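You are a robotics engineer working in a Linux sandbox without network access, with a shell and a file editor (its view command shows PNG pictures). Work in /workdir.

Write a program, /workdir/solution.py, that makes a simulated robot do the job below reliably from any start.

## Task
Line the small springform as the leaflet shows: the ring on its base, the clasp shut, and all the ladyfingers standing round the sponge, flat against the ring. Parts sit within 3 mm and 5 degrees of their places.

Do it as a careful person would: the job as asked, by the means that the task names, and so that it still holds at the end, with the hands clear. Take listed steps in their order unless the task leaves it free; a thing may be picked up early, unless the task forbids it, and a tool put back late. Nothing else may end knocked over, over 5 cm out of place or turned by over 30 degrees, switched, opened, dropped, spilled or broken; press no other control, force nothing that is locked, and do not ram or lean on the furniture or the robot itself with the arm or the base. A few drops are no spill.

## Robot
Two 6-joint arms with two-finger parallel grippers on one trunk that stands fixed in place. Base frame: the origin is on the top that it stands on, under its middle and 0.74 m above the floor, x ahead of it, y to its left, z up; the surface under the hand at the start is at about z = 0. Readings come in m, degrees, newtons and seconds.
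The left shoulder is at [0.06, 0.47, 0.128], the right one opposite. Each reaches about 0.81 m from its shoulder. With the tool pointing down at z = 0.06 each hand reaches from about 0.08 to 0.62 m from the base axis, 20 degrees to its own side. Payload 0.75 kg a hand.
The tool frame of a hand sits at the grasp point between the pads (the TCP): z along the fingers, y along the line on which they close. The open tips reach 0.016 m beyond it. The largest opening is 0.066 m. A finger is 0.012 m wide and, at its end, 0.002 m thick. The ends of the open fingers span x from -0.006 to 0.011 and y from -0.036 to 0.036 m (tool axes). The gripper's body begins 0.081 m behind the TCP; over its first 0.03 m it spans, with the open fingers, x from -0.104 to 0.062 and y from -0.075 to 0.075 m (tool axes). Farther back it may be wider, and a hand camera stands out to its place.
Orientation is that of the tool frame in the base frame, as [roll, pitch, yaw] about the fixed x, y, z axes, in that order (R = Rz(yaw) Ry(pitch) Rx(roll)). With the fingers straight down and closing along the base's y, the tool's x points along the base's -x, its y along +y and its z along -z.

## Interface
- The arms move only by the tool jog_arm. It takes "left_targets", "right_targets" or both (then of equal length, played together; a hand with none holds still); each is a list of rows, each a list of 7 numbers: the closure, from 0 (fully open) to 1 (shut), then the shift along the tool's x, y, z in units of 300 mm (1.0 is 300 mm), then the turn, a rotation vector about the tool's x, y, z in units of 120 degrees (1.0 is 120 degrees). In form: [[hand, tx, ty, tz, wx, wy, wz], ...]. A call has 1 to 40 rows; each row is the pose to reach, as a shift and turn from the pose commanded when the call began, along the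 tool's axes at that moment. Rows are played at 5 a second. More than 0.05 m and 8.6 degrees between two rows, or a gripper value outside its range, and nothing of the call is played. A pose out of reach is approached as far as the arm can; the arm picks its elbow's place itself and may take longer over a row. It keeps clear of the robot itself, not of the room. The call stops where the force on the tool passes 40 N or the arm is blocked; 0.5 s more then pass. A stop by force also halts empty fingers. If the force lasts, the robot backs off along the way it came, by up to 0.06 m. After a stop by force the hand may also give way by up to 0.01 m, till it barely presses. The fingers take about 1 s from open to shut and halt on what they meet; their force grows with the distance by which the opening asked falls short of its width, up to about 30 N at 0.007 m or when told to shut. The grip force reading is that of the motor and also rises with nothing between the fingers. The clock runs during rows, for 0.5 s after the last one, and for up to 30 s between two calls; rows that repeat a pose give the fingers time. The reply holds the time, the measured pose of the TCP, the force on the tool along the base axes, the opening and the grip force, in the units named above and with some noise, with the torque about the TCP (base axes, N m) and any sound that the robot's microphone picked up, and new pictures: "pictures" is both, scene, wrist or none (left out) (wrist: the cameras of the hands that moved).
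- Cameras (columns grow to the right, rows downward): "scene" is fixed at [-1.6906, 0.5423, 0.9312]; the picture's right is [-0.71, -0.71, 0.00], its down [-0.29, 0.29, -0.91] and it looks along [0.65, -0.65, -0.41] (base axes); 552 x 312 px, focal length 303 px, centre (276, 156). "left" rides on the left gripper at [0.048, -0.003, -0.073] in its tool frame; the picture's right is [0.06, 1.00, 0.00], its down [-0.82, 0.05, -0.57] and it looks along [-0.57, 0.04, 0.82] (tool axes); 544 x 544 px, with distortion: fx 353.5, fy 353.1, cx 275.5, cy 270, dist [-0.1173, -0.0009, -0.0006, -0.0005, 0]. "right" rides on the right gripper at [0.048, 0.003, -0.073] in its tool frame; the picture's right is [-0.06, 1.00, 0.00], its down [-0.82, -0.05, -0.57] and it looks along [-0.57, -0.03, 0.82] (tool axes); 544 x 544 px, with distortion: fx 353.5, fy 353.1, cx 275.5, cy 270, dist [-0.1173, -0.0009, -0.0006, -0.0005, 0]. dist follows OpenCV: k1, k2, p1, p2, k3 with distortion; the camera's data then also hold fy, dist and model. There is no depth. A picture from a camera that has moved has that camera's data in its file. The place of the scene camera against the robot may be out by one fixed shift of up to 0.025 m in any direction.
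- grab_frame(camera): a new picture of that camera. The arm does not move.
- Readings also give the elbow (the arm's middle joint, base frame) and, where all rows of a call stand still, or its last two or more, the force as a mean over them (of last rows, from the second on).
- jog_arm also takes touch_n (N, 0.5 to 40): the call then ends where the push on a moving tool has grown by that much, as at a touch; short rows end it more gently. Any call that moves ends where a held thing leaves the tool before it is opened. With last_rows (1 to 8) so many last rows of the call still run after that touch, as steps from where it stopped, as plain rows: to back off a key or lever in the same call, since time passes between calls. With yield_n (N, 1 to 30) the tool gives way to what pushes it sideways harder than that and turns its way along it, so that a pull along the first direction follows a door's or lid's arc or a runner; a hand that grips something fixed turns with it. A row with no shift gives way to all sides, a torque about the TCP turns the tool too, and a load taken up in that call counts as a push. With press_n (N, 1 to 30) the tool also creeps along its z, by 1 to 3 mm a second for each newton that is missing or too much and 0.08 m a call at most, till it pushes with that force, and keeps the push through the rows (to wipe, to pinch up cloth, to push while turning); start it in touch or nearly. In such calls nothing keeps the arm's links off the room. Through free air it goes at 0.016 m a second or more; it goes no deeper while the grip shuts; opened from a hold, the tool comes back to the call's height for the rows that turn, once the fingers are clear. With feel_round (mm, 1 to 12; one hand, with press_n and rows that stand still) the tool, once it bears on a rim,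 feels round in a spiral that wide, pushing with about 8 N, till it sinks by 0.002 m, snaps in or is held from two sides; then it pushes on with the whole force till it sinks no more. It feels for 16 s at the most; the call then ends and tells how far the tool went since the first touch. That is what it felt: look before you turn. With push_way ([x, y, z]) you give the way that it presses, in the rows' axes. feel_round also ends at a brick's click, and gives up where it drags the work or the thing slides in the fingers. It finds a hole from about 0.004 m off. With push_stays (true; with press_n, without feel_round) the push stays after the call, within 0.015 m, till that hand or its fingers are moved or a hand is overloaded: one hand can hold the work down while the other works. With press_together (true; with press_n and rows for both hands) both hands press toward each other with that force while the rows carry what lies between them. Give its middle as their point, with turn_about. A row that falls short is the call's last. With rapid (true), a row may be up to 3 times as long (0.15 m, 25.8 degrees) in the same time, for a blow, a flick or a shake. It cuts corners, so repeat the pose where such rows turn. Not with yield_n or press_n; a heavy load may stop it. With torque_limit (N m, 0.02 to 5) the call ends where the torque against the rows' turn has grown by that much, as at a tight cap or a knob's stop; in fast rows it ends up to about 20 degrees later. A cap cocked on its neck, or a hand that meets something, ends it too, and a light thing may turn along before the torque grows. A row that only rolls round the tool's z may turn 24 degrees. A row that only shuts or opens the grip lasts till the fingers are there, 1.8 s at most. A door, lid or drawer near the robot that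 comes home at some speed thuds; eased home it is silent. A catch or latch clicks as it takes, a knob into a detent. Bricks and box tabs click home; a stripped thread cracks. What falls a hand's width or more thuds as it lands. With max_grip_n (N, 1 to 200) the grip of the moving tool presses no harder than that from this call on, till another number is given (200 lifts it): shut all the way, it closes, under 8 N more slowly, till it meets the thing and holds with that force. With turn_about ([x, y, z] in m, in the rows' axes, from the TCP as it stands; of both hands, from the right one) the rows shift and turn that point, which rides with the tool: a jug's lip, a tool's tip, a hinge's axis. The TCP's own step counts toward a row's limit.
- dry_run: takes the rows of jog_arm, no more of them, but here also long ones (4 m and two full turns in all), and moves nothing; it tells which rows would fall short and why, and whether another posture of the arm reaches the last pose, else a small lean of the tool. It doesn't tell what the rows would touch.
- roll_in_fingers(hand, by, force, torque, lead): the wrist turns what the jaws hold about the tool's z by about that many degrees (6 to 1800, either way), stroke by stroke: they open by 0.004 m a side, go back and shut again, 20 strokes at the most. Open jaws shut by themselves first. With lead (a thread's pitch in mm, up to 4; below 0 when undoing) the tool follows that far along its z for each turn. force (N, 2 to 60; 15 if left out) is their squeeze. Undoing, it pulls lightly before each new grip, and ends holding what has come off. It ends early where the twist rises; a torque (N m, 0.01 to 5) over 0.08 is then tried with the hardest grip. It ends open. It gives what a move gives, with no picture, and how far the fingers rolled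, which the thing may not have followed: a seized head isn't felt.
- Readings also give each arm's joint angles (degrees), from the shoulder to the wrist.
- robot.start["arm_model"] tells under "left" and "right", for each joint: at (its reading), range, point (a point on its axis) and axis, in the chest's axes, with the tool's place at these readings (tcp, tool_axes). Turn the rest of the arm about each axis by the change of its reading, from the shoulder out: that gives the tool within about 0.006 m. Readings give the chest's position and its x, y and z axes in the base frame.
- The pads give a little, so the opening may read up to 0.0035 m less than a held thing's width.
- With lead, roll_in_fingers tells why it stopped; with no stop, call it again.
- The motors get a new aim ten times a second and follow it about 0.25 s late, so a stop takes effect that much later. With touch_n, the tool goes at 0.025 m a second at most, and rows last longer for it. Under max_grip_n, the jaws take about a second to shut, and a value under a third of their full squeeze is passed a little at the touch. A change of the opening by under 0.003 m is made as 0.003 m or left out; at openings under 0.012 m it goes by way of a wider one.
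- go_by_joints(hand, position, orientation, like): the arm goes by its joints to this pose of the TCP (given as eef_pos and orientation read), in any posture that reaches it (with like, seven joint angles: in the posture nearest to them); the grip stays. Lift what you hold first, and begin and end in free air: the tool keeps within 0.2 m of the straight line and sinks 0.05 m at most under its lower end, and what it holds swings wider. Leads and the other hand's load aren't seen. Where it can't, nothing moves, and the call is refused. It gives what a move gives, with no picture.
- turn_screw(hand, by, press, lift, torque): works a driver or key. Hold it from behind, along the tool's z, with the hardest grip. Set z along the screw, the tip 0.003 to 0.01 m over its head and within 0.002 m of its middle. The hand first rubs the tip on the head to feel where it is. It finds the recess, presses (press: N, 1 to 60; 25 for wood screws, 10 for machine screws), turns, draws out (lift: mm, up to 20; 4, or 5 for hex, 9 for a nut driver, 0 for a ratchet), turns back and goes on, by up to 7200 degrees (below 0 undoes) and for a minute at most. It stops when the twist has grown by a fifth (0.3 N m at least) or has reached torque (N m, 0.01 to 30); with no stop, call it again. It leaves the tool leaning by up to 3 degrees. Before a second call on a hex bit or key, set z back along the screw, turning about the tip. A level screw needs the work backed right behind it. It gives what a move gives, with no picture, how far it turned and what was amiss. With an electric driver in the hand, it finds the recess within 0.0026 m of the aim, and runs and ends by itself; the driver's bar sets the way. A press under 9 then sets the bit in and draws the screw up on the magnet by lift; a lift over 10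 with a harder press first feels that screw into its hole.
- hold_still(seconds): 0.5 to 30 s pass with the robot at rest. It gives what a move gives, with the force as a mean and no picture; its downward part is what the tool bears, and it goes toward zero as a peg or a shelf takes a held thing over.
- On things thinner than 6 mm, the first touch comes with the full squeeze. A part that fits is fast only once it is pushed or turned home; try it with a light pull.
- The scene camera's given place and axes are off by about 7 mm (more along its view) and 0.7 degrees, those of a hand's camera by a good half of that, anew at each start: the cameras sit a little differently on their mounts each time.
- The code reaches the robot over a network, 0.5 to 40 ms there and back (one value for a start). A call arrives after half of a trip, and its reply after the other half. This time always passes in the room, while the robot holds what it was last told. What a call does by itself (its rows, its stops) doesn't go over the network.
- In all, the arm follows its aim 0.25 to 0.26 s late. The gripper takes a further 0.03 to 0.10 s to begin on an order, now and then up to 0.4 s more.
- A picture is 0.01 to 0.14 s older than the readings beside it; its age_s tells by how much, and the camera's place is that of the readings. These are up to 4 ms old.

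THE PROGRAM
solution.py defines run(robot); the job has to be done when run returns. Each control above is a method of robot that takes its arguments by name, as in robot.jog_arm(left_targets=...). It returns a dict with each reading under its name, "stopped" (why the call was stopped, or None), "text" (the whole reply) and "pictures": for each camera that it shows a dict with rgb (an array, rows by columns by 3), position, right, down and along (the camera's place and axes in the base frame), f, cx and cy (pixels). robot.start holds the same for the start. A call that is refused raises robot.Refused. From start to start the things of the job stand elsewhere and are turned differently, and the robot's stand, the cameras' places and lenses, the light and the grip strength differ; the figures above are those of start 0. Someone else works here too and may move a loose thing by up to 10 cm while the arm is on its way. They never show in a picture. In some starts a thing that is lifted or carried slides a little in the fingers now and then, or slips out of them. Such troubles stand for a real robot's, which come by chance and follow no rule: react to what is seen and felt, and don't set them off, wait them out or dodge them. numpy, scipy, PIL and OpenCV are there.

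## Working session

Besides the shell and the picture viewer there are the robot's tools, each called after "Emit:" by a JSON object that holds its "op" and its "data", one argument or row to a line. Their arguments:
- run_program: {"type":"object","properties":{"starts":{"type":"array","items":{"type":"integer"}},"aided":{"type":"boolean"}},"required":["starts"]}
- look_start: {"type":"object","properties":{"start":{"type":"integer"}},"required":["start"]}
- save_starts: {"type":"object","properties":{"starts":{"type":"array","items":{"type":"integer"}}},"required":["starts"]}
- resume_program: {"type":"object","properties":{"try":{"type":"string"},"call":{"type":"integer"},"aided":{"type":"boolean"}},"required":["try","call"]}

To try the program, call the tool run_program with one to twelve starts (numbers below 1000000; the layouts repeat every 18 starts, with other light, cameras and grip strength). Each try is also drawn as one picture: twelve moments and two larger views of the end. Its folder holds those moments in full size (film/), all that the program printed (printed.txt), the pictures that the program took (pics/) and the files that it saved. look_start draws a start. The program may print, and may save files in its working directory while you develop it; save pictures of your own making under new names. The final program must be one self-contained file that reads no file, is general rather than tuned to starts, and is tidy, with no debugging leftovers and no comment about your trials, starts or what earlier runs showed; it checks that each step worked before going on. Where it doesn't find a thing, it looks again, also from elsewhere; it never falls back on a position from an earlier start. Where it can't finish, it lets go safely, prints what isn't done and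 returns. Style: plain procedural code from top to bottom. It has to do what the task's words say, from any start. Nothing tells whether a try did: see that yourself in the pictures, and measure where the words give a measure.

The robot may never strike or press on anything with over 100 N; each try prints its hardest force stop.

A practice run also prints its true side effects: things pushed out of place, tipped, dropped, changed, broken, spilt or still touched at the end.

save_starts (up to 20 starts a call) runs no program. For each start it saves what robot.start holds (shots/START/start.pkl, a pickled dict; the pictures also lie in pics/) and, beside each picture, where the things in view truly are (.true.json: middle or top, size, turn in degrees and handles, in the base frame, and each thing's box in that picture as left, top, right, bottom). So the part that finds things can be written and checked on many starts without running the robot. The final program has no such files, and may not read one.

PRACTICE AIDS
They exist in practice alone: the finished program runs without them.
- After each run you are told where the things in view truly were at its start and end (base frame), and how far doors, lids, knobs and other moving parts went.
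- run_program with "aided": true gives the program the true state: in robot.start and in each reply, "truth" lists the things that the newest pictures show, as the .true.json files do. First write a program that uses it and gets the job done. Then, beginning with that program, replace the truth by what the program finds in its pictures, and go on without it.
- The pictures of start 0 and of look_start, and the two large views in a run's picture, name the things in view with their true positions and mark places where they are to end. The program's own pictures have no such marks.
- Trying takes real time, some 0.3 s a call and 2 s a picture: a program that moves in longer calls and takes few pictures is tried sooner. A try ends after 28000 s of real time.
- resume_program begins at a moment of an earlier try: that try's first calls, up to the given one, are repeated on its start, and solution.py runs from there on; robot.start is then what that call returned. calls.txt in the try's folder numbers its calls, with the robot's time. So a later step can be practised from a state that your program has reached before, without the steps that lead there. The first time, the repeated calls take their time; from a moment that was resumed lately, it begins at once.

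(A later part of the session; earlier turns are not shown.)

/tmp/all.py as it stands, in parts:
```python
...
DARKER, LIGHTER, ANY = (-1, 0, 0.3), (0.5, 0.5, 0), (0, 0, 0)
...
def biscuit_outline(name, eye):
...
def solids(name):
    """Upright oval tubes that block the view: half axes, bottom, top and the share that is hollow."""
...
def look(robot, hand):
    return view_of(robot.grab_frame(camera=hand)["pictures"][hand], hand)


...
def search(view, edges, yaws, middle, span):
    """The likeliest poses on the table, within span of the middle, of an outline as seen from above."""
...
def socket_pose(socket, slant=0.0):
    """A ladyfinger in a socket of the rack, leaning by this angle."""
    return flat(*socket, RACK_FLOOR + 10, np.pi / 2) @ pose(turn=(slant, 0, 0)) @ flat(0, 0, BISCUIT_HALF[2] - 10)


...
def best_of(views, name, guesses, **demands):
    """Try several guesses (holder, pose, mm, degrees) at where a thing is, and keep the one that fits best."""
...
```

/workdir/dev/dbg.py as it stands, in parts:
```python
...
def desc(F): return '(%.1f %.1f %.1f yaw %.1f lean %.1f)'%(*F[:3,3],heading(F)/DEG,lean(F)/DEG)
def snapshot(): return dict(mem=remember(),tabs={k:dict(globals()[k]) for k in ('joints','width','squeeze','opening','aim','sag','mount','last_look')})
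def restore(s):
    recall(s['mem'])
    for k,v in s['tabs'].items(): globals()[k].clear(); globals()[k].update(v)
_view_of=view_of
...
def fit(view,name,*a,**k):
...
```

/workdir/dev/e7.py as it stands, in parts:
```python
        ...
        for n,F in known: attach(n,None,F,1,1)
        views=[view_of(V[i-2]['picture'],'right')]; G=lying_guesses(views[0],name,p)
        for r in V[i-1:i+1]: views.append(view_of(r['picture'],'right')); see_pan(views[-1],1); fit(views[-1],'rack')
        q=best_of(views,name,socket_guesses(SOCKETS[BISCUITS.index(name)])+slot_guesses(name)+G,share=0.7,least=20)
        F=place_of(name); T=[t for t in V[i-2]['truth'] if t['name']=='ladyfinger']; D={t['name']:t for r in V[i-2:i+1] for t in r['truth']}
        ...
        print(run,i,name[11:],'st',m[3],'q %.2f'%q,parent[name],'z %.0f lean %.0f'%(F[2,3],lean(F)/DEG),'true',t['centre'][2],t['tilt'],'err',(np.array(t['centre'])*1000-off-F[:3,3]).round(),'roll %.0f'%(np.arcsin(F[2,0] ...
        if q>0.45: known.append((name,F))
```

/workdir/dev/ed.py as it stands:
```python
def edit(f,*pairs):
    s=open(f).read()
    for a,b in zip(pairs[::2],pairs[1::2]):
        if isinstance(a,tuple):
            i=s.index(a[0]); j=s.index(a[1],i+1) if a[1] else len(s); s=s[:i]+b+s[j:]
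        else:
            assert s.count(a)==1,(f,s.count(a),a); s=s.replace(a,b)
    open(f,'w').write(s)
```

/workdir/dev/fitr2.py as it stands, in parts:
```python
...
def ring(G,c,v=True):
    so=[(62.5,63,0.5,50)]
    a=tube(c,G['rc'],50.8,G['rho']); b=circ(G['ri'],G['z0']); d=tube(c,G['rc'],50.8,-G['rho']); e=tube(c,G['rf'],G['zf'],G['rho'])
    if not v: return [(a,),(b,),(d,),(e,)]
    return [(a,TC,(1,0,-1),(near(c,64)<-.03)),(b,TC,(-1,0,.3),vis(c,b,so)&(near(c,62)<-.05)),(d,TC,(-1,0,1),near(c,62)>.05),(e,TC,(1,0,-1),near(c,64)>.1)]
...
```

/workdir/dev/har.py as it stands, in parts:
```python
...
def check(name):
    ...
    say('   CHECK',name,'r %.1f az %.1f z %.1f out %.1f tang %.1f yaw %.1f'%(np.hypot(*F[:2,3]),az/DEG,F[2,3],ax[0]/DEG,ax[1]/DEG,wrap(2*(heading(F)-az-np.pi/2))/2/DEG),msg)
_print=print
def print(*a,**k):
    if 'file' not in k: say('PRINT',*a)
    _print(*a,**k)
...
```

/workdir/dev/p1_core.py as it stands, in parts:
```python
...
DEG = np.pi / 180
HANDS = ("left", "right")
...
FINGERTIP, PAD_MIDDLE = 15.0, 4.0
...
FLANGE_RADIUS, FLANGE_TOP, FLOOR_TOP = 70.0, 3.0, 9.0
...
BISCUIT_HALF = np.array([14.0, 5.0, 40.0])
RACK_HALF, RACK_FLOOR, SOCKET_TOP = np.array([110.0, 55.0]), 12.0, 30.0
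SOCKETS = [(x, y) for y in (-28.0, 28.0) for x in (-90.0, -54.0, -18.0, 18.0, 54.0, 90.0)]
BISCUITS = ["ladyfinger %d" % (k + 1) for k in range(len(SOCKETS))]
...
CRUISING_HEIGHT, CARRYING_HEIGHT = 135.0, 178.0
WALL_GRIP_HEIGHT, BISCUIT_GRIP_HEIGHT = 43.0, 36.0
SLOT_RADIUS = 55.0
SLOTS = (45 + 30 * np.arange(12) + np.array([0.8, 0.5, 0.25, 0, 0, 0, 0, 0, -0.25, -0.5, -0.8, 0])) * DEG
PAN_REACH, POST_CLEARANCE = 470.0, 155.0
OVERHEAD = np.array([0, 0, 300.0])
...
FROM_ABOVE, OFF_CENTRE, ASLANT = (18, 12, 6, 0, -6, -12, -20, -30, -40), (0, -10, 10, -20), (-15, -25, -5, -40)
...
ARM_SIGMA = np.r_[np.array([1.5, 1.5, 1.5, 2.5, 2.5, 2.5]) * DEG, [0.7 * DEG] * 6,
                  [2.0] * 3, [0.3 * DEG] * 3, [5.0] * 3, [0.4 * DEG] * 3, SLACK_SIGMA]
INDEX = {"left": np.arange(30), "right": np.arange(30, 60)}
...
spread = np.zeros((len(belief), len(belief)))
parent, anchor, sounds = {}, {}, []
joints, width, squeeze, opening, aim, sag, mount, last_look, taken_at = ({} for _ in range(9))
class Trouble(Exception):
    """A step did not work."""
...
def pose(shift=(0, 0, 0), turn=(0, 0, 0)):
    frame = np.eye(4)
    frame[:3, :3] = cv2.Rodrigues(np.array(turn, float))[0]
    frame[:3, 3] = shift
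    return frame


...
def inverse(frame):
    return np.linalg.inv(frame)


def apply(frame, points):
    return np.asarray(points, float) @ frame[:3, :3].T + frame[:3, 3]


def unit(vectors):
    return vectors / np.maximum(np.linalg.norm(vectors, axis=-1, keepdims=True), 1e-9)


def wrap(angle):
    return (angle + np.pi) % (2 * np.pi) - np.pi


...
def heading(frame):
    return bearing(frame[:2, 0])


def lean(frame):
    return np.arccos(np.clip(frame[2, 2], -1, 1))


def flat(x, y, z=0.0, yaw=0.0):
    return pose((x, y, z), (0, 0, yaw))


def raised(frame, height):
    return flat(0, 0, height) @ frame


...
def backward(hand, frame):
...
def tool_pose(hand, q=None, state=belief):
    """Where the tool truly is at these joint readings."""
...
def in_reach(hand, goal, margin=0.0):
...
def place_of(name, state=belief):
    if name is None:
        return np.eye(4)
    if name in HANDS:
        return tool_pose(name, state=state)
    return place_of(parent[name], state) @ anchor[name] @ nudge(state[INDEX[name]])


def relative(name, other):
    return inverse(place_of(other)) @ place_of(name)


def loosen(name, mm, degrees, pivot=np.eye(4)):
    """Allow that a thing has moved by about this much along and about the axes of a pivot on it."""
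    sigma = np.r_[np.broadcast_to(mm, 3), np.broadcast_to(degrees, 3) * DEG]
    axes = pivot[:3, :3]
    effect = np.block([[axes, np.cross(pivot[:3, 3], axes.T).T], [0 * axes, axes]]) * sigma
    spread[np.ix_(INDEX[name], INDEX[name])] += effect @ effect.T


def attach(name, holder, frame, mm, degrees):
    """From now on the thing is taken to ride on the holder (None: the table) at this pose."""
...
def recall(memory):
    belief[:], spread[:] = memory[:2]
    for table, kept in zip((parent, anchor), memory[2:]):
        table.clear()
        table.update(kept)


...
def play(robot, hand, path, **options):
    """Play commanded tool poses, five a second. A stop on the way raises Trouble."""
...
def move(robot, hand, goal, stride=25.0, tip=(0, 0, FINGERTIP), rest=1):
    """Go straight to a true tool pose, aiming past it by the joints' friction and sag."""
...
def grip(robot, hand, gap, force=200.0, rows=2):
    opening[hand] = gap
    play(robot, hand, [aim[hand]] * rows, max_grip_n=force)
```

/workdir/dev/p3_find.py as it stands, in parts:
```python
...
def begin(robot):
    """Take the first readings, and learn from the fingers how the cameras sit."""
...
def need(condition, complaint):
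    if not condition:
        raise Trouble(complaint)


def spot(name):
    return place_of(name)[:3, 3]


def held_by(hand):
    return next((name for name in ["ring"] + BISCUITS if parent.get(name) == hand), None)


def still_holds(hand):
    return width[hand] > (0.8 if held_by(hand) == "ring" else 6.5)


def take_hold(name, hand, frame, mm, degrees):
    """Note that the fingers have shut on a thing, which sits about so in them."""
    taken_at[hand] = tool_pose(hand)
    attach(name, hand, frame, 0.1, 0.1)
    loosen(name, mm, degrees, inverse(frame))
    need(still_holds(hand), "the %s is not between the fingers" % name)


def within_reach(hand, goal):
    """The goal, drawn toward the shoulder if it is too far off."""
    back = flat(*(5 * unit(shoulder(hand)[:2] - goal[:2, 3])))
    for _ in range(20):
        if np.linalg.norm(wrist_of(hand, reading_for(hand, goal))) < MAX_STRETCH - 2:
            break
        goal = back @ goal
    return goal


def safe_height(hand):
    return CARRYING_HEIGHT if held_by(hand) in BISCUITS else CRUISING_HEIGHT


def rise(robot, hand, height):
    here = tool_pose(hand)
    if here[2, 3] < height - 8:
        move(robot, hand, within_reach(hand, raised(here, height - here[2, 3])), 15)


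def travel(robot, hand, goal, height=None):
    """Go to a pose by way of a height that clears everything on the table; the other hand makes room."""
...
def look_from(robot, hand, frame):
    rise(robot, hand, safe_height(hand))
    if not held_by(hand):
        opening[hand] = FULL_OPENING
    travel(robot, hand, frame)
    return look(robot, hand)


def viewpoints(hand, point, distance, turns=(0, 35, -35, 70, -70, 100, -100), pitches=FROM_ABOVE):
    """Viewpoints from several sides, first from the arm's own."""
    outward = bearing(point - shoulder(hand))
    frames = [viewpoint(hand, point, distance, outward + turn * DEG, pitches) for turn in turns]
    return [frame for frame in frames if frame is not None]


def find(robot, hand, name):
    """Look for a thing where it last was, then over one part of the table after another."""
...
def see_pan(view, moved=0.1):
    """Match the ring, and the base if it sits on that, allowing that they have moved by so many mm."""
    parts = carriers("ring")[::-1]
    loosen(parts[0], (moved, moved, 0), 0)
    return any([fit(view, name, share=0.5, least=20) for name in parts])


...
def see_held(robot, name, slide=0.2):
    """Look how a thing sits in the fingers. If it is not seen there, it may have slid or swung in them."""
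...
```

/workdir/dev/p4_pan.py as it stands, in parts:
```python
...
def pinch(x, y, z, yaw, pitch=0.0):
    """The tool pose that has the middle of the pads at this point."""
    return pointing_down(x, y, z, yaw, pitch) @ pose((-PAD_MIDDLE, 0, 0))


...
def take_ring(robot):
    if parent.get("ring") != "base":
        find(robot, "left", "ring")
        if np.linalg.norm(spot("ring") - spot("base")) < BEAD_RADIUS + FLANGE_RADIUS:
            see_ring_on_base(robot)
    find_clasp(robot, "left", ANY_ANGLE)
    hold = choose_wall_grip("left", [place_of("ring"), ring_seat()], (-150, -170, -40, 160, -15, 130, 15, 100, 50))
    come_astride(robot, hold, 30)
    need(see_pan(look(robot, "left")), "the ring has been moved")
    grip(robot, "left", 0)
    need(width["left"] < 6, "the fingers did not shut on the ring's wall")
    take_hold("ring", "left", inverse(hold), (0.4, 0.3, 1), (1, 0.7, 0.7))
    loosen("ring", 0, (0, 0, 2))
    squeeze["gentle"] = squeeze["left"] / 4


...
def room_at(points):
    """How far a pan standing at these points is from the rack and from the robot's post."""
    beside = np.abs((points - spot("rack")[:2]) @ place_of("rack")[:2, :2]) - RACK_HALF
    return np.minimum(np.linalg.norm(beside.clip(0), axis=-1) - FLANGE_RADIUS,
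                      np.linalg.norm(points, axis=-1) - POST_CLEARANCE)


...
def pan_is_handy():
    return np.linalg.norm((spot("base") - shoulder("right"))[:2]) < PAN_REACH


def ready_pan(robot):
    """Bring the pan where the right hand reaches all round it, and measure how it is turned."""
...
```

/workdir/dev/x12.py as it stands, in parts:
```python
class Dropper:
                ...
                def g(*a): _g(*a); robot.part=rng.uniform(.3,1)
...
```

View /workdir/pics/a.png

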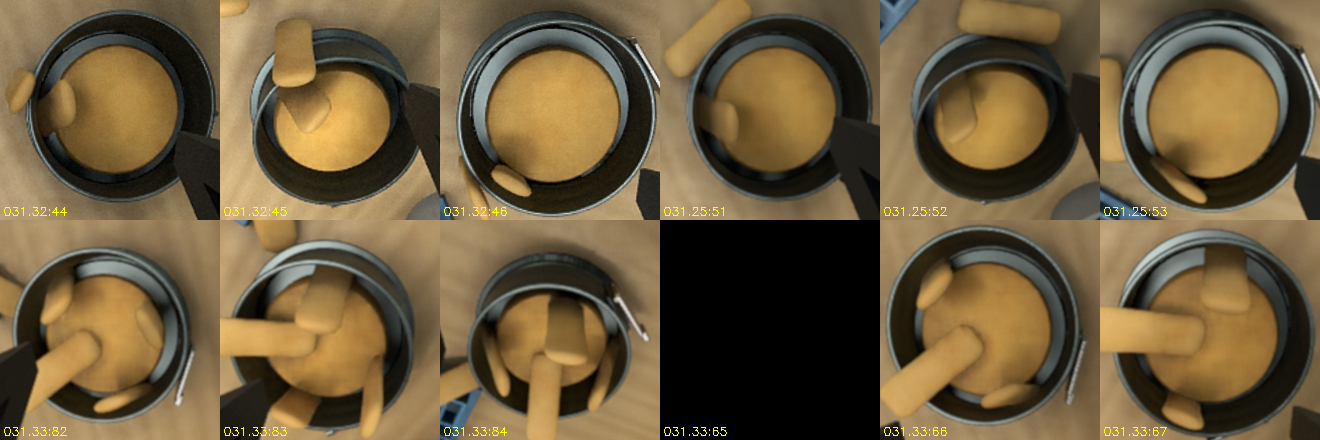

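```bash
cd /workdir/dev; cat > p5_line.py <<'E'

# ---------------------------------------------------------------- where the ladyfingers are and belong

def standing_in(holder):
    return [name for name in BISCUITS if parent.get(name) == holder]


def slot_pose(name, inward=0.0, aside=0.0):
    """A ladyfinger's place in the ring's frame: x along the wall, y toward the sponge."""
    middle = apply(relative("base", "ring"), (0, 0, FLOOR_TOP + BISCUIT_HALF[2]))
    azimuth = SLOTS[BISCUITS.index(name)] + aside / SLOT_RADIUS
    return flat(*middle, azimuth) @ flat(SLOT_RADIUS - inward, 0, 0, np.pi / 2)


def miss(name, depth=BISCUIT_HALF[2]):
    """How far a ladyfinger lies beside its place, this far below its middle, and how it is turned."""
    frame = inverse(slot_pose(name)) @ relative(name, "ring")
    return apply(frame, (0, 0, -depth))[:2], wrap(2 * heading(frame)) / 2


def in_place(name, mm, degrees):
    """A held ladyfinger is judged by its foot, a standing one by its middle."""
    shift, turn = miss(name) if parent[name] == "right" else miss(name, 0)
    return np.linalg.norm(shift) < mm and np.hypot(turn, lean(relative(name, "ring"))) < degrees * DEG


def slot_guesses(name):
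    """A ladyfinger at its place in the pan: upright, leaning a little, or lying against the sponge."""
    shift, turn = miss(name)
    upright = slot_pose(name) @ flat(*shift.clip(-3, 3), 0, np.clip(turn, -0.1, 0.1))
    leaning = slot_pose(name, 0, shift[0].clip(-3, 3))
    return [("ring", upright, (1.5, 1, 0.3), (1, 0.3, 3)),
            ("ring", leaning @ pose((0, 4, 0), (-8 * DEG, 0, 0)), (2, 2, 1), (3, 3, 6)),
            ("ring", leaning @ pose((0, 10, -1.5), (-20 * DEG, 0, 0)), (4, 1.5, 1), (2, 6, 8))]


def sockets_near(name, distance):
    return [socket for socket in SOCKETS if np.linalg.norm(relative(name, "rack")[:2, 3] - socket) < distance]


def free_sockets(name, distance=np.inf):
    """The sockets near a ladyfinger in which no other one stands."""
    taken = [socket for other in standing_in("rack") if other != name for socket in sockets_near(other, 18)]
    return [socket for socket in sockets_near(name, distance) if socket not in taken]


def socket_guesses(sockets):
    """A ladyfinger in one of these sockets: upright or leaning either way."""
    return [("rack", socket_pose(socket, slant * DEG), *(((1, 1, 0.5), 3) if slant else ((0.8, 0.8, 0.2), (0.5, 0.5, 2))))
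            for socket in sockets for slant in (0, 16, -16, 8, -8)]


def leaning_in_rack():
    return [name for name in standing_in("rack") if lean(relative(name, "rack")) > 6 * DEG]


# ---------------------------------------------------------------- from the rack into the pan

def handy(frame, hold):
    """Of the two tool poses that hold a ladyfinger standing there, the one that turns the wrist less."""
    holds = [frame @ flat(0, 0, 0, yaw) @ hold for yaw in (0, np.pi)]
    return min(holds, key=lambda tool: tool[0, 0] + 0.2 * tool[1, 0] - 3 * in_reach("right", tool, 6))


def face_grip(frame):
    return handy(frame, pinch(0, 0, BISCUIT_GRIP_HEIGHT, 0))


def grip_gently(robot, name, size=2 * BISCUIT_HALF[1]):
    """Shut to a hair over the ladyfinger's size, then onto it: met at speed, it would break."""
    gap = size + 1
    for _ in range(6):
        grip(robot, "right", gap, rows=1)
        if abs(size + 1 - width["right"]) < 0.8:
            grip(robot, "right", 0, gentle_squeeze())
            take_hold(name, "right", relative(name, "right"), (0.8, 1, 0.8), (1.5, 2.5, 2))
            return
        gap += 0.5 * np.clip(size + 1 - width["right"], -1, 1)
        grip(robot, "right", size + 7, rows=1)
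    raise Trouble("the fingers did not close as asked")


def release_biscuit(robot, name, holder):
    attach(name, holder, relative(name, holder), 1, 2)
    grip(robot, "right", width["right"] + 10.5, gentle_squeeze())
    rise(robot, "right", CRUISING_HEIGHT)


def expect_rack(robot, view, moved):
    loosen("rack", (moved, moved, 0), (0, 0, moved / 3))
    if not fit(view, "rack"):
        find(robot, "right", "rack")
        raise Trouble("the rack has been moved")


def expect_pan(view, moved):
    """Match the pan; if it is not there, it has to be found and measured anew."""
    if not see_pan(view, moved):
        del parent["lever"]
        raise Trouble("the pan has been moved")


def take_biscuit(robot, name):
    opening["right"] = 26
    travel(robot, "right", raised(face_grip(place_of(name)), 45))
    view = look(robot, "right")
    expect_rack(robot, view, 1.5)
    nearby = [other for other in standing_in("rack") if np.linalg.norm(spot(other) - spot(name)) < 45]
    seen = [other for other in nearby if best_of([view], other, socket_guesses(sockets_near(other, 18)), share=0.7)]
    if name not in seen:
        lose(name)
    need(name in seen and not leaning_in_rack(), name + " or its neighbour does not stand upright in the rack")
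    move(robot, "right", raised(face_grip(place_of(name)), 22), 8)
    view = look(robot, "right")
    expect_rack(robot, view, 0)
    need(fit(view, name), name + " is not where it was")
    opening["right"] = 20
    move(robot, "right", face_grip(place_of(name)), 8)
    grip_gently(robot, name)
    rise(robot, "right", CARRYING_HEIGHT)
    see_held(robot, name, 1.3)


def carry_to(robot, name, frame, stride):
    held = relative(name, "right")
    move(robot, "right", handy(place_of("ring") @ frame, inverse(held)), stride, apply(held, (0, 0, -30)))


def lower_biscuit(robot, name):
    """Come down over the sponge, then outward into the row, so that no neighbour is pushed inward."""
    number = BISCUITS.index(name)
    room = sum(2 * side for side in (1, -1) if BISCUITS[(number - side) % len(BISCUITS)] in standing_in("ring"))
    rise(robot, "right", CARRYING_HEIGHT)
    loosen("ring", (0.5, 0.5, 0), 0)
    for height, inward, aside in ((92, 7, 1), (42, 6, 1), (25, 0.7, 0.5)):
        carry_to(robot, name, raised(slot_pose(name, inward, aside * room), height), 20 if height > 60 else 6)
        view = see_held(robot, name)
        if height > 30:
            expect_pan(view, 1 if height > 60 else 0.1)
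        else:
            see_pan(view)


def stand_biscuit(robot, name):
    """Line the foot up just over the pan's floor and set it down; if it slides aside, do so again more lightly."""
    depth = 1.2
    for _ in range(4):
        for height in (7, 4):
            carry_to(robot, name, raised(slot_pose(name), height), 6)
            see_pan(see_held(robot, name))
            if in_place(name, 1.2, 2.5):
                break
        carry_to(robot, name, raised(slot_pose(name), -depth), 4)
        if in_place(name, 1.4, 3):
            break
        depth = np.clip((slot_pose(name) - relative(name, "ring"))[2, 3], -2, depth)
    release_biscuit(robot, name, "ring")
    view = look(robot, "right")
    see_pan(view)
    fit(view, "lever", share=0.8, least=28)
    if not best_of([view], name, slot_guesses(name), share=0.7):
        lose(name)
        raise Trouble(name + " is not seen in the pan")


def regrip_biscuit(robot, name):
    """Take a ladyfinger in the pan again; on the way the inner finger sweeps it upright."""
    upright = slot_pose(name, 0, miss(name)[0][0].clip(-3, 3))
    opening["right"] = 48
    travel(robot, "right", raised(face_grip(place_of("ring") @ upright @ flat(0, 15)), 45))
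    expect_pan(look(robot, "right"), 0.5)
    for gap in (48, 40, 32, 24, 17):
        opening["right"] = gap
        move(robot, "right", face_grip(place_of("ring") @ upright @ flat(0, gap / 2 - 8.5)), 6)
    attach(name, "ring", upright, 1, 1)
    grip_gently(robot, name)


# ---------------------------------------------------------------- a ladyfinger that has fallen

def lying_guesses(view, name):
    """Whatever looks from above like a ladyfinger lying flat or aslant, on the table or on something."""
    guesses = []
    for height, slope in ((5, 0), (35, 0), (20, 20), (50, 28), (35, 55)):
        rest = pose((0, 0, height), ((90 - slope) * DEG, 0, 0))
        points, tangents, _ = biscuit_outline(name, apply(inverse(rest), OVERHEAD))[0]
        edges = [(apply(rest, points), unit(tangents @ rest[:3, :3].T * (1, 1, 0)), DARKER)]
        doubt = ((6, 1, 6), (1, 4, 1)) if height == 5 else (6, (10, 4, 5))
        for frame in search(view, edges, np.arange(0, 180, 5) * DEG, spot(name), 140):
            guesses += [(None, frame @ flat(0, 0, 0, yaw) @ rest, *doubt) for yaw in ((0, np.pi) if slope else (0,))]
    return guesses


def find_fallen(robot, name):
    """Look from three sides at the place over which a ladyfinger was lost."""
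    below, views, guesses = spot(name) * (1, 1, 0), [], []
    frames = viewpoints("right", below, 290)[:1] + viewpoints("right", below, 270, (60, -70, 20, -25), OFF_CENTRE)[:2]
    for frame in frames:
        views.append(look_from(robot, "right", frame))
        see_pan(views[-1], 1)
        fit(views[-1], "rack")
        guesses = guesses or lying_guesses(views[-1], name)
    guesses = socket_guesses(free_sockets(name, 50)) + slot_guesses(name) + guesses
    need(views and best_of(views, name, guesses, share=0.55, least=20) > 0.5, name + " was not found")


def hand_points(gap):
    """Points on the open fingers and just outside the gripper's body, in the tool's frame."""
    body = np.mgrid[-110:67:8, -80:81:8, -115:-74:20].reshape(3, -1).T
    back, across, outward, side = np.mgrid[0:90:4, 0:1:5j, 0:1:3j, -1:2:2].reshape(4, -1)
    fingers = np.c_[across * (10 + 0.55 * back) - 1 - 0.36 * back,
                    side * (gap / 2 + outward * (2 + 0.4 * back)), FINGERTIP - back]
    return np.vstack([body, fingers])


def hand_fits(tool, name):
    """Whether the right hand gets to this pose at a ladyfinger and touches nothing else."""
    points = apply(tool, hand_points(EDGE_GAP))
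    on_rack = apply(inverse(place_of("rack")), points)[:, :2]
    ground = np.maximum(RACK_FLOOR * np.all(np.abs(on_rack) < RACK_HALF, axis=1),
                        SOCKET_TOP * np.all(np.abs(on_rack) < RACK_HALF - 8, axis=1))
    toward_leaflet = points[:, 0] - spot("rack")[0] > RACK_HALF[0] + points[:, 2] / 2
    if np.any((points[:, 2] < ground - 1) | toward_leaflet | (np.linalg.norm(points[:, :2], axis=1) < POST_RADIUS)):
        return False
    for other in set(parent) - {name}:
        for half_x, half_y, bottom, top, hollow in solids(other):
            local = apply(inverse(place_of(other)), points)
            radius = np.linalg.norm(local[:, :2] / (half_x, half_y), axis=1)
            if np.any((radius < 1) & (radius >= hollow) & (local[:, 2] > bottom) & (local[:, 2] < top - 1)):
                return False
    return (all(in_reach("right", raised(tool, height), 6) for height in (0, 90))
            and backward("right", tool)[4] > 15 * DEG)


def tilt(tool):
    return np.pi - lean(tool)


def choose_socket(name, hold):
    """A pose in a free socket, upright if may be, that the hand reaches with this hold; else None."""
    goals = [(slant, socket_pose(socket, slant * DEG) @ flat(0, 0, 0, yaw))
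             for socket in free_sockets(name) for slant in (0, 14, -14) for yaw in (0, np.pi)]
    goals.sort(key=lambda goal: 2 * abs(goal[0]) * DEG + tilt(goal[1] @ hold))
    return next((goal for _, goal in goals
                 if tilt(goal @ hold) < 50 * DEG and hand_fits(place_of("rack") @ goal @ hold, name)), None)


def choose_edge_grip(name):
    """Which way up to count a ladyfinger, and a hold across its width by which it can be stood in a socket."""
    flips = [pose(turn=np.pi * axis) for axis in np.eye(4, 3)]
    holds = [pose((0, -1, along), (-slant * DEG, 0, 0)) @ pinch(0, 0, FINGERTIP, side * np.pi / 2)
             for along in (22, 10) for slant in (0, 15, 30, 38, 46, 54, 62) for side in (1, -1)]
    ways = [(flip, hold, place_of(name) @ flip @ hold) for flip in flips for hold in holds]
    for flip, hold, tool in sorted(ways, key=lambda way: np.hypot(tilt(way[1]), tilt(way[2]))):
        if tilt(tool) < 40 * DEG and hand_fits(tool, name) and choose_socket(name, hold) is not None:
            return flip, hold
    raise Trouble(name + " lies where the fingers cannot get at it")


def take_by_edges(robot, name):
    flip, hold = choose_edge_grip(name)
    attach(name, parent[name], relative(name, parent[name]) @ flip, 1, 2)
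    opening["right"] = EDGE_GAP
    travel(robot, "right", raised(place_of(name) @ hold, 55), CARRYING_HEIGHT)
    for height in (25, 0):
        view = look(robot, "right")
        see_pan(view)
        fit(view, "rack")
        need(fit(view, name, share=0.55), name + " is not where it was")
        move(robot, "right", raised(place_of(name) @ hold, height), 6)
    grip_gently(robot, name, 2 * BISCUIT_HALF[0])
    move(robot, "right", tool_pose("right") @ flat(0, 0, -20), 6)


def put_in_socket(robot, name):
    rise(robot, "right", CARRYING_HEIGHT)
    see_held(robot, name, 1.3)
    goal = choose_socket(name, relative("right", name))
    need(goal is not None, "no socket can be reached with " + name)
    for height in (90, 45, 26, 1):
        held = relative(name, "right")
        tool = place_of("rack") @ goal @ flat(0, 0, height) @ inverse(held)
        move(robot, "right", tool, 20 if height > 60 else 5, apply(held, (0, 0, -35)))
        if height > 20:
            expect_rack(robot, see_held(robot, name), 0.5)
    release_biscuit(robot, name, "rack")


# ---------------------------------------------------------------- the whole job

def place_biscuit(robot, name):
    """Stand a ladyfinger at its place, from wherever it is."""
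    if held_by("right") and width["right"] > BISCUIT_HALF[0]:
        put_in_socket(robot, held_by("right"))
    if "lever" not in parent or not pan_is_handy():
        ready_pan(robot)
    if parent[name] is None:
        find_fallen(robot, name)
    for other in [name] if parent[name] is None else leaning_in_rack():
        take_by_edges(robot, other)
        put_in_socket(robot, other)
    if parent[name] == "rack":
        take_biscuit(robot, name)
    if parent[name] == "ring":
        regrip_biscuit(robot, name)
    else:
        lower_biscuit(robot, name)
    stand_biscuit(robot, name)
    need(in_place(name, 2.1, 4), name + " is not at its place")


def survey_lining(robot):
    """Look into the pan from three sides, and name the ladyfingers in it that are not at their places."""
    lining = standing_in("ring")
    unseen = set(lining)
    for name in lining:
        loosen(name, (1, 0.7, 0), (1, 0.2, 2), pose((0, 0, -BISCUIT_HALF[2])))
    for frame in viewpoints("right", spot("base") + (0, 0, 50), 230, (80, -20, -120), OFF_CENTRE):
        view = look_from(robot, "right", frame)
        expect_pan(view, 1)
        fit(view, "lever", share=0.8, least=24)
        for name in lining:
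            if fit(view, name, share=0.8) or best_of([view], name, slot_guesses(name), share=0.7):
                unseen.discard(name)
    return [name for name in lining if name in unseen or not in_place(name, 2.4, 4.5)]


def tidy_lining(robot):
    if "lever" not in parent:
        ready_pan(robot)
    astray = survey_lining(robot)
    for name in astray:
        place_biscuit(robot, name)
    need(not astray, "ladyfingers had shifted and were set again")


def back_off(robot):
    """After a mishap, note what has slipped out, free the fingers of what they should not hold, and lift them."""
    for hand in HANDS:
        spread[INDEX[hand], INDEX[hand]] += (0.1 * ARM_SIGMA) ** 2
        if held_by(hand):
            play(robot, hand, [aim[hand]] * 3)
            if not still_holds(hand):
                lose(held_by(hand))
        if not held_by(hand) and opening[hand] < 18:
            grip(robot, hand, width[hand] + 12)
        rise(robot, hand, safe_height(hand))


def persist(robot, step, *details):
    for _ in range(6):
        try:
            back_off(robot)
            step(robot, *details)
            return True
        except (Trouble, robot.Refused) as trouble:
            print("Trying again:", trouble)
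    return False


def run(robot):
    begin(robot)
    steps = [(set_ring_on_base,), (shut_clasp,), (ready_pan,)] + [(place_biscuit, name) for name in BISCUITS]
    for step in steps + [(tidy_lining,)]:
        if not persist(robot, *step) and (len(step) == 1 or held_by("right")):
            break
E
cat > e.py <<'E'
from ed import edit
edit('p1_core.py','PAN_REACH, POST_CLEARANCE = 470.0, 155.0','PAN_REACH, POST_RADIUS, EDGE_GAP = 470.0, 85.0, 37.0',
'parent, anchor, sounds = {}, {}, []','parent, anchor, sounds, full_squeezes = {}, {}, [], []')
edit('p4_pan.py','''    return np.minimum(np.linalg.norm(beside.clip(0), axis=-1) - FLANGE_RADIUS,
                      np.linalg.norm(points, axis=-1) - POST_CLEARANCE)''',
'''    return np.minimum(np.linalg.norm(beside.clip(0), axis=-1), np.linalg.norm(points, axis=-1) - POST_RADIUS) - FLANGE_RADIUS''',
'    squeeze["gentle"] = squeeze["left"] / 4','    full_squeezes.append(squeeze["left"])')
edit('p3_find.py','def within_reach','''def lose(name):
    """Note that a thing now lies somewhere under the place where it last was."""
    attach(name, None, flat(*spot(name)[:2], 0, heading(place_of(name))), 30, 10)


def gentle_squeeze():
    """The force for a ladyfinger, which goes by the grippers' strength as felt on the ring."""
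    return max(full_squeezes) / 4


def within_reach''')
edit('dbg.py',"for k in ('joints','width','squeeze','opening','aim','sag','mount','last_look')})","for k in ('joints','width','squeeze','opening','aim','sag','mount','last_look','taken_at')},full=list(full_squeezes))",
"    recall(s['mem'])\n","    recall(s['mem']); full_squeezes[:]=s.get('full') or [4*s['tabs']['squeeze'].get('gentle',6)]\n")
edit('har.py','_print=print','''_in_place=in_place
def in_place(name,*a):
    if a[0]!=1.4: check(name)
    return _in_place(name,*a)
_print=print''')
edit('e7.py','lying_guesses(views[0],name,p)','lying_guesses(views[0],name)','socket_guesses(SOCKETS[BISCUITS.index(name)])','socket_guesses([SOCKETS[BISCUITS.index(name)]])','share=0.7','share=0.55',
"        if q>0.45: known.append((name,F))","""        if q>0.5:
            known.append((name,F)); t0=time.time()
            for n,_ in known[:-1]: attach(n,'ring',slot_pose(n),1,1)
            if parent[name]=='ring' or lean(F)<.1: continue
            try: fl,h=choose_edge_grip(name); g=choose_socket(name,h); print('      plan: slant %.0f pick tilt %.0f cam %+.0f socket'%(tilt(h)/DEG,tilt(F@fl@h)/DEG,np.sign((F@fl@h)[2,0])),g[:2,3].round(),'lean %.0f'%(lean(g)/DEG),'%.1fs'%(time.time()-t0))
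            except Trouble: print('      NO PLAN',F[:2,3].round(),'pan %.0f'%np.linalg.norm((F[:3,3]-spot('base'))[:2]),'rack',relative(name,'rack')[:2,3].round(),'%.1fs'%(time.time()-t0))""")
E
python3 e.py; python3 e7.py 031 | grep -v "rack z 52 lean 0" | cut -c1-120
```

```text
031.25 41 1 st 0 q 0.96 rack z 51 lean 16 true 0.051 15 err [-2.  2.  0.] roll 2 dist 7 3s
      plan: slant 15 pick tilt 2 cam -1 socket [-90. -28.] lean 0 0.0s
031.25 47 2 st 1 q 0.90 None z -0 lean 91 true 0.005 90 err [-0. -0.  5.] roll 10 dist 36 6s
      NO PLAN [ 201. -146.] pan 80 rack [ -11. -117.] 0.0s
031.25 53 3 st 2 q 0.89 None z 4 lean 90 true 0.005 90 err [ 1. -0.  1.] roll 0 dist 59 5s
      NO PLAN [ 201. -146.] pan 79 rack [ -13. -117.] 0.0s
031.25 64 5 st 1 q 0.91 None z 3 lean 89 true 0.005 90 err [0. 2. 2.] roll 1 dist 88 6s
      NO PLAN [ 219. -235.] pan 170 rack [ 63. -69.] 0.0s
031.25 76 8 st 1 q 0.76 None z 42 lean 55 true 0.046 109 err [-0. -0.  4.] roll 6 dist 41 5s
      NO PLAN [210. -58.] pan 32 rack [ -99. -136.] 0.0s
031.25 82 9 st 2 q 0.85 None z 45 lean 65 true 0.051 64 err [ 0. -2.  6.] roll 8 dist 29 5s
      NO PLAN [162. -24.] pan 47 rack [-113. -198.] 0.0s
031.25 87 10 st 0 q 0.97 rack z 51 lean 15 true 0.051 15 err [-0.  1.  0.] roll 2 dist 9 2s
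      plan: slant 15 pick tilt 2 cam -1 socket [-90. -28.] lean 0 0.0s
031.25 93 11 st 1 q 0.78 None z 16 lean 86 true 0.005 90 err [ -0.   5. -11.] roll -13 dist 70 5s
      NO PLAN [ 221. -238.] pan 174 rack [ 64. -67.] 0.0s
031.25 99 12 st 2 q 0.86 None z 15 lean 92 true 0.005 90 err [  2.  -1. -10.] roll 6 dist 127 4s
      NO PLAN [ 216. -230.] pan 167 rack [ 59. -71.] 0.0s
031.32 34 1 st 0 q 1.00 rack z 51 lean 17 true 0.051 17 err [-1. -0.  0.] roll 6 dist 8 3s
      plan: slant 15 pick tilt 6 cam -1 socket [-90. -28.] lean 0 0.0s
031.32 40 2 st 1 q 0.66 None z 30 lean 91 true 0.052 0 err [30. 20. 22.] roll -2 dist 141 6s
      NO PLAN [ 338. -172.] pan 187 rack [-49.  -8.] 0.0s
031.32 46 3 st 2 q 0.67 ring z 49 lean 22 true 0.048 19 err [ 0. -1. -1.] roll 10 dist 7 5s
031.32 51 4 st 0 q 1.00 rack z 51 lean 16 true 0.051 16 err [1. 1. 0.] roll -3 dist 8 3s
      plan: slant 15 pick tilt 3 cam -1 socket [-90. -28.] lean 0 0.0s
031.32 57 5 st 1 q 0.93 None z 4 lean 91 true 0.005 90 err [-1.  1.  1.] roll -1 dist 63 3s
      NO PLAN [ 306. -242.] pan 214 rack [ -1. -69.] 0.0s
031.32 63 6 st 2 q 0.90 None z 48 lean 62 true 0.051 62 err [ 1. -2.  3.] roll -2 dist 3 5s
      plan: slant 54 pick tilt 8 cam +1 socket [-83. -28.] lean 14 0.1s
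031.32 68 7 st 0 q 0.96 rack z 51 lean 16 true 0.051 16 err [-0. -0.  0.] roll -1 dist 10 3s
      plan: slant 15 pick tilt 1 cam -1 socket [-90. -28.] lean 0 0.0s
031.32 74 8 st 1 q 0.93 None z 2 lean 89 true 0.005 90 err [-3. -2.  3.] roll -4 dist 43 6s
      NO PLAN [293. -65.] pan 111 rack [-164.   -1.] 0.0s
031.32 80 9 st 2 q 0.91 None z 48 lean 61 true 0.051 62 err [ 1. -2.  3.] roll -1 dist 4 4s
      NO PLAN [142. -41.] pan 45 rack [-253. -126.] 0.0s
031.32 91 11 st 1 q 0.90 None z 2 lean 90 true 0.005 90 err [-0.  1.  3.] roll 3 dist 69 4s
      NO PLAN [ 237. -190.] pan 136 rack [ -78. -110.] 0.0s
031.32 97 12 st 2 q 0.58 None z 7 lean 89 true 0.005 90 err [ 1.  1. -2.] roll -10 dist 103 4s
      NO PLAN [ 235. -189.] pan 135 rack [ -77. -110.] 0.1s
031.33 35 1 st 2 q 0.86 ring z 48 lean 19 true 0.048 20 err [ 2.  3. -0.] roll -3 dist 10 5s
031.33 51 4 st 2 q 0.76 None z 48 lean 62 true 0.051 63 err [4. 1. 3.] roll -1 dist 1 5s
      plan: slant 30 pick tilt 32 cam -1 socket [-90. -28.] lean 0 0.0s
031.33 56 5 st 0 q 0.97 rack z 51 lean 17 true 0.051 17 err [-6. -2.  0.] roll -6 dist 8 2s
      plan: slant 15 pick tilt 6 cam -1 socket [-90. -28.] lean 0 0.0s
031.33 62 6 st 1 q 0.91 None z 3 lean 90 true 0.005 90 err [-3.  1.  2.] roll -1 dist 34 5s
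      NO PLAN [ 216. -199.] pan 142 rack [ -7. -97.] 0.0s
031.33 67 7 st 2 q 0.33 ring z 48 lean 15 true 0.051 63 err [ 54. -31.   3.] roll 6 dist 6 5s
031.33 78 9 st 1 q 0.91 None z 7 lean 80 true 0.005 90 err [-2.  2. -2.] roll -8 dist 77 6s
      plan: slant 46 pick tilt 35 cam -1 socket [ 18. -28.] lean 0 0.0s
031.33 84 10 st 2 q 0.79 None z 34 lean 65 true 0.024 120 err [  7.  -2. -10.] roll 1 dist 132 5s
      plan: slant 30 pick tilt 35 cam -1 socket [-90. -28.] lean 0 0.0s
031.33 89 11 st 0 q 0.99 rack z 51 lean 15 true 0.051 15 err [-8. -4.  0.] roll 2 dist 5 2s
      plan: slant 0 pick tilt 15 cam +1 socket [-90. -28.] lean 0 0.0s
031.33 95 12 st 1 q 0.85 None z 8 lean 76 true 0.012 103 err [-4.  2.  4.] roll 4 dist 86 5s
      NO PLAN [ 219. -220.] pan 165 rack [ 13. -91.] 0.0s
```

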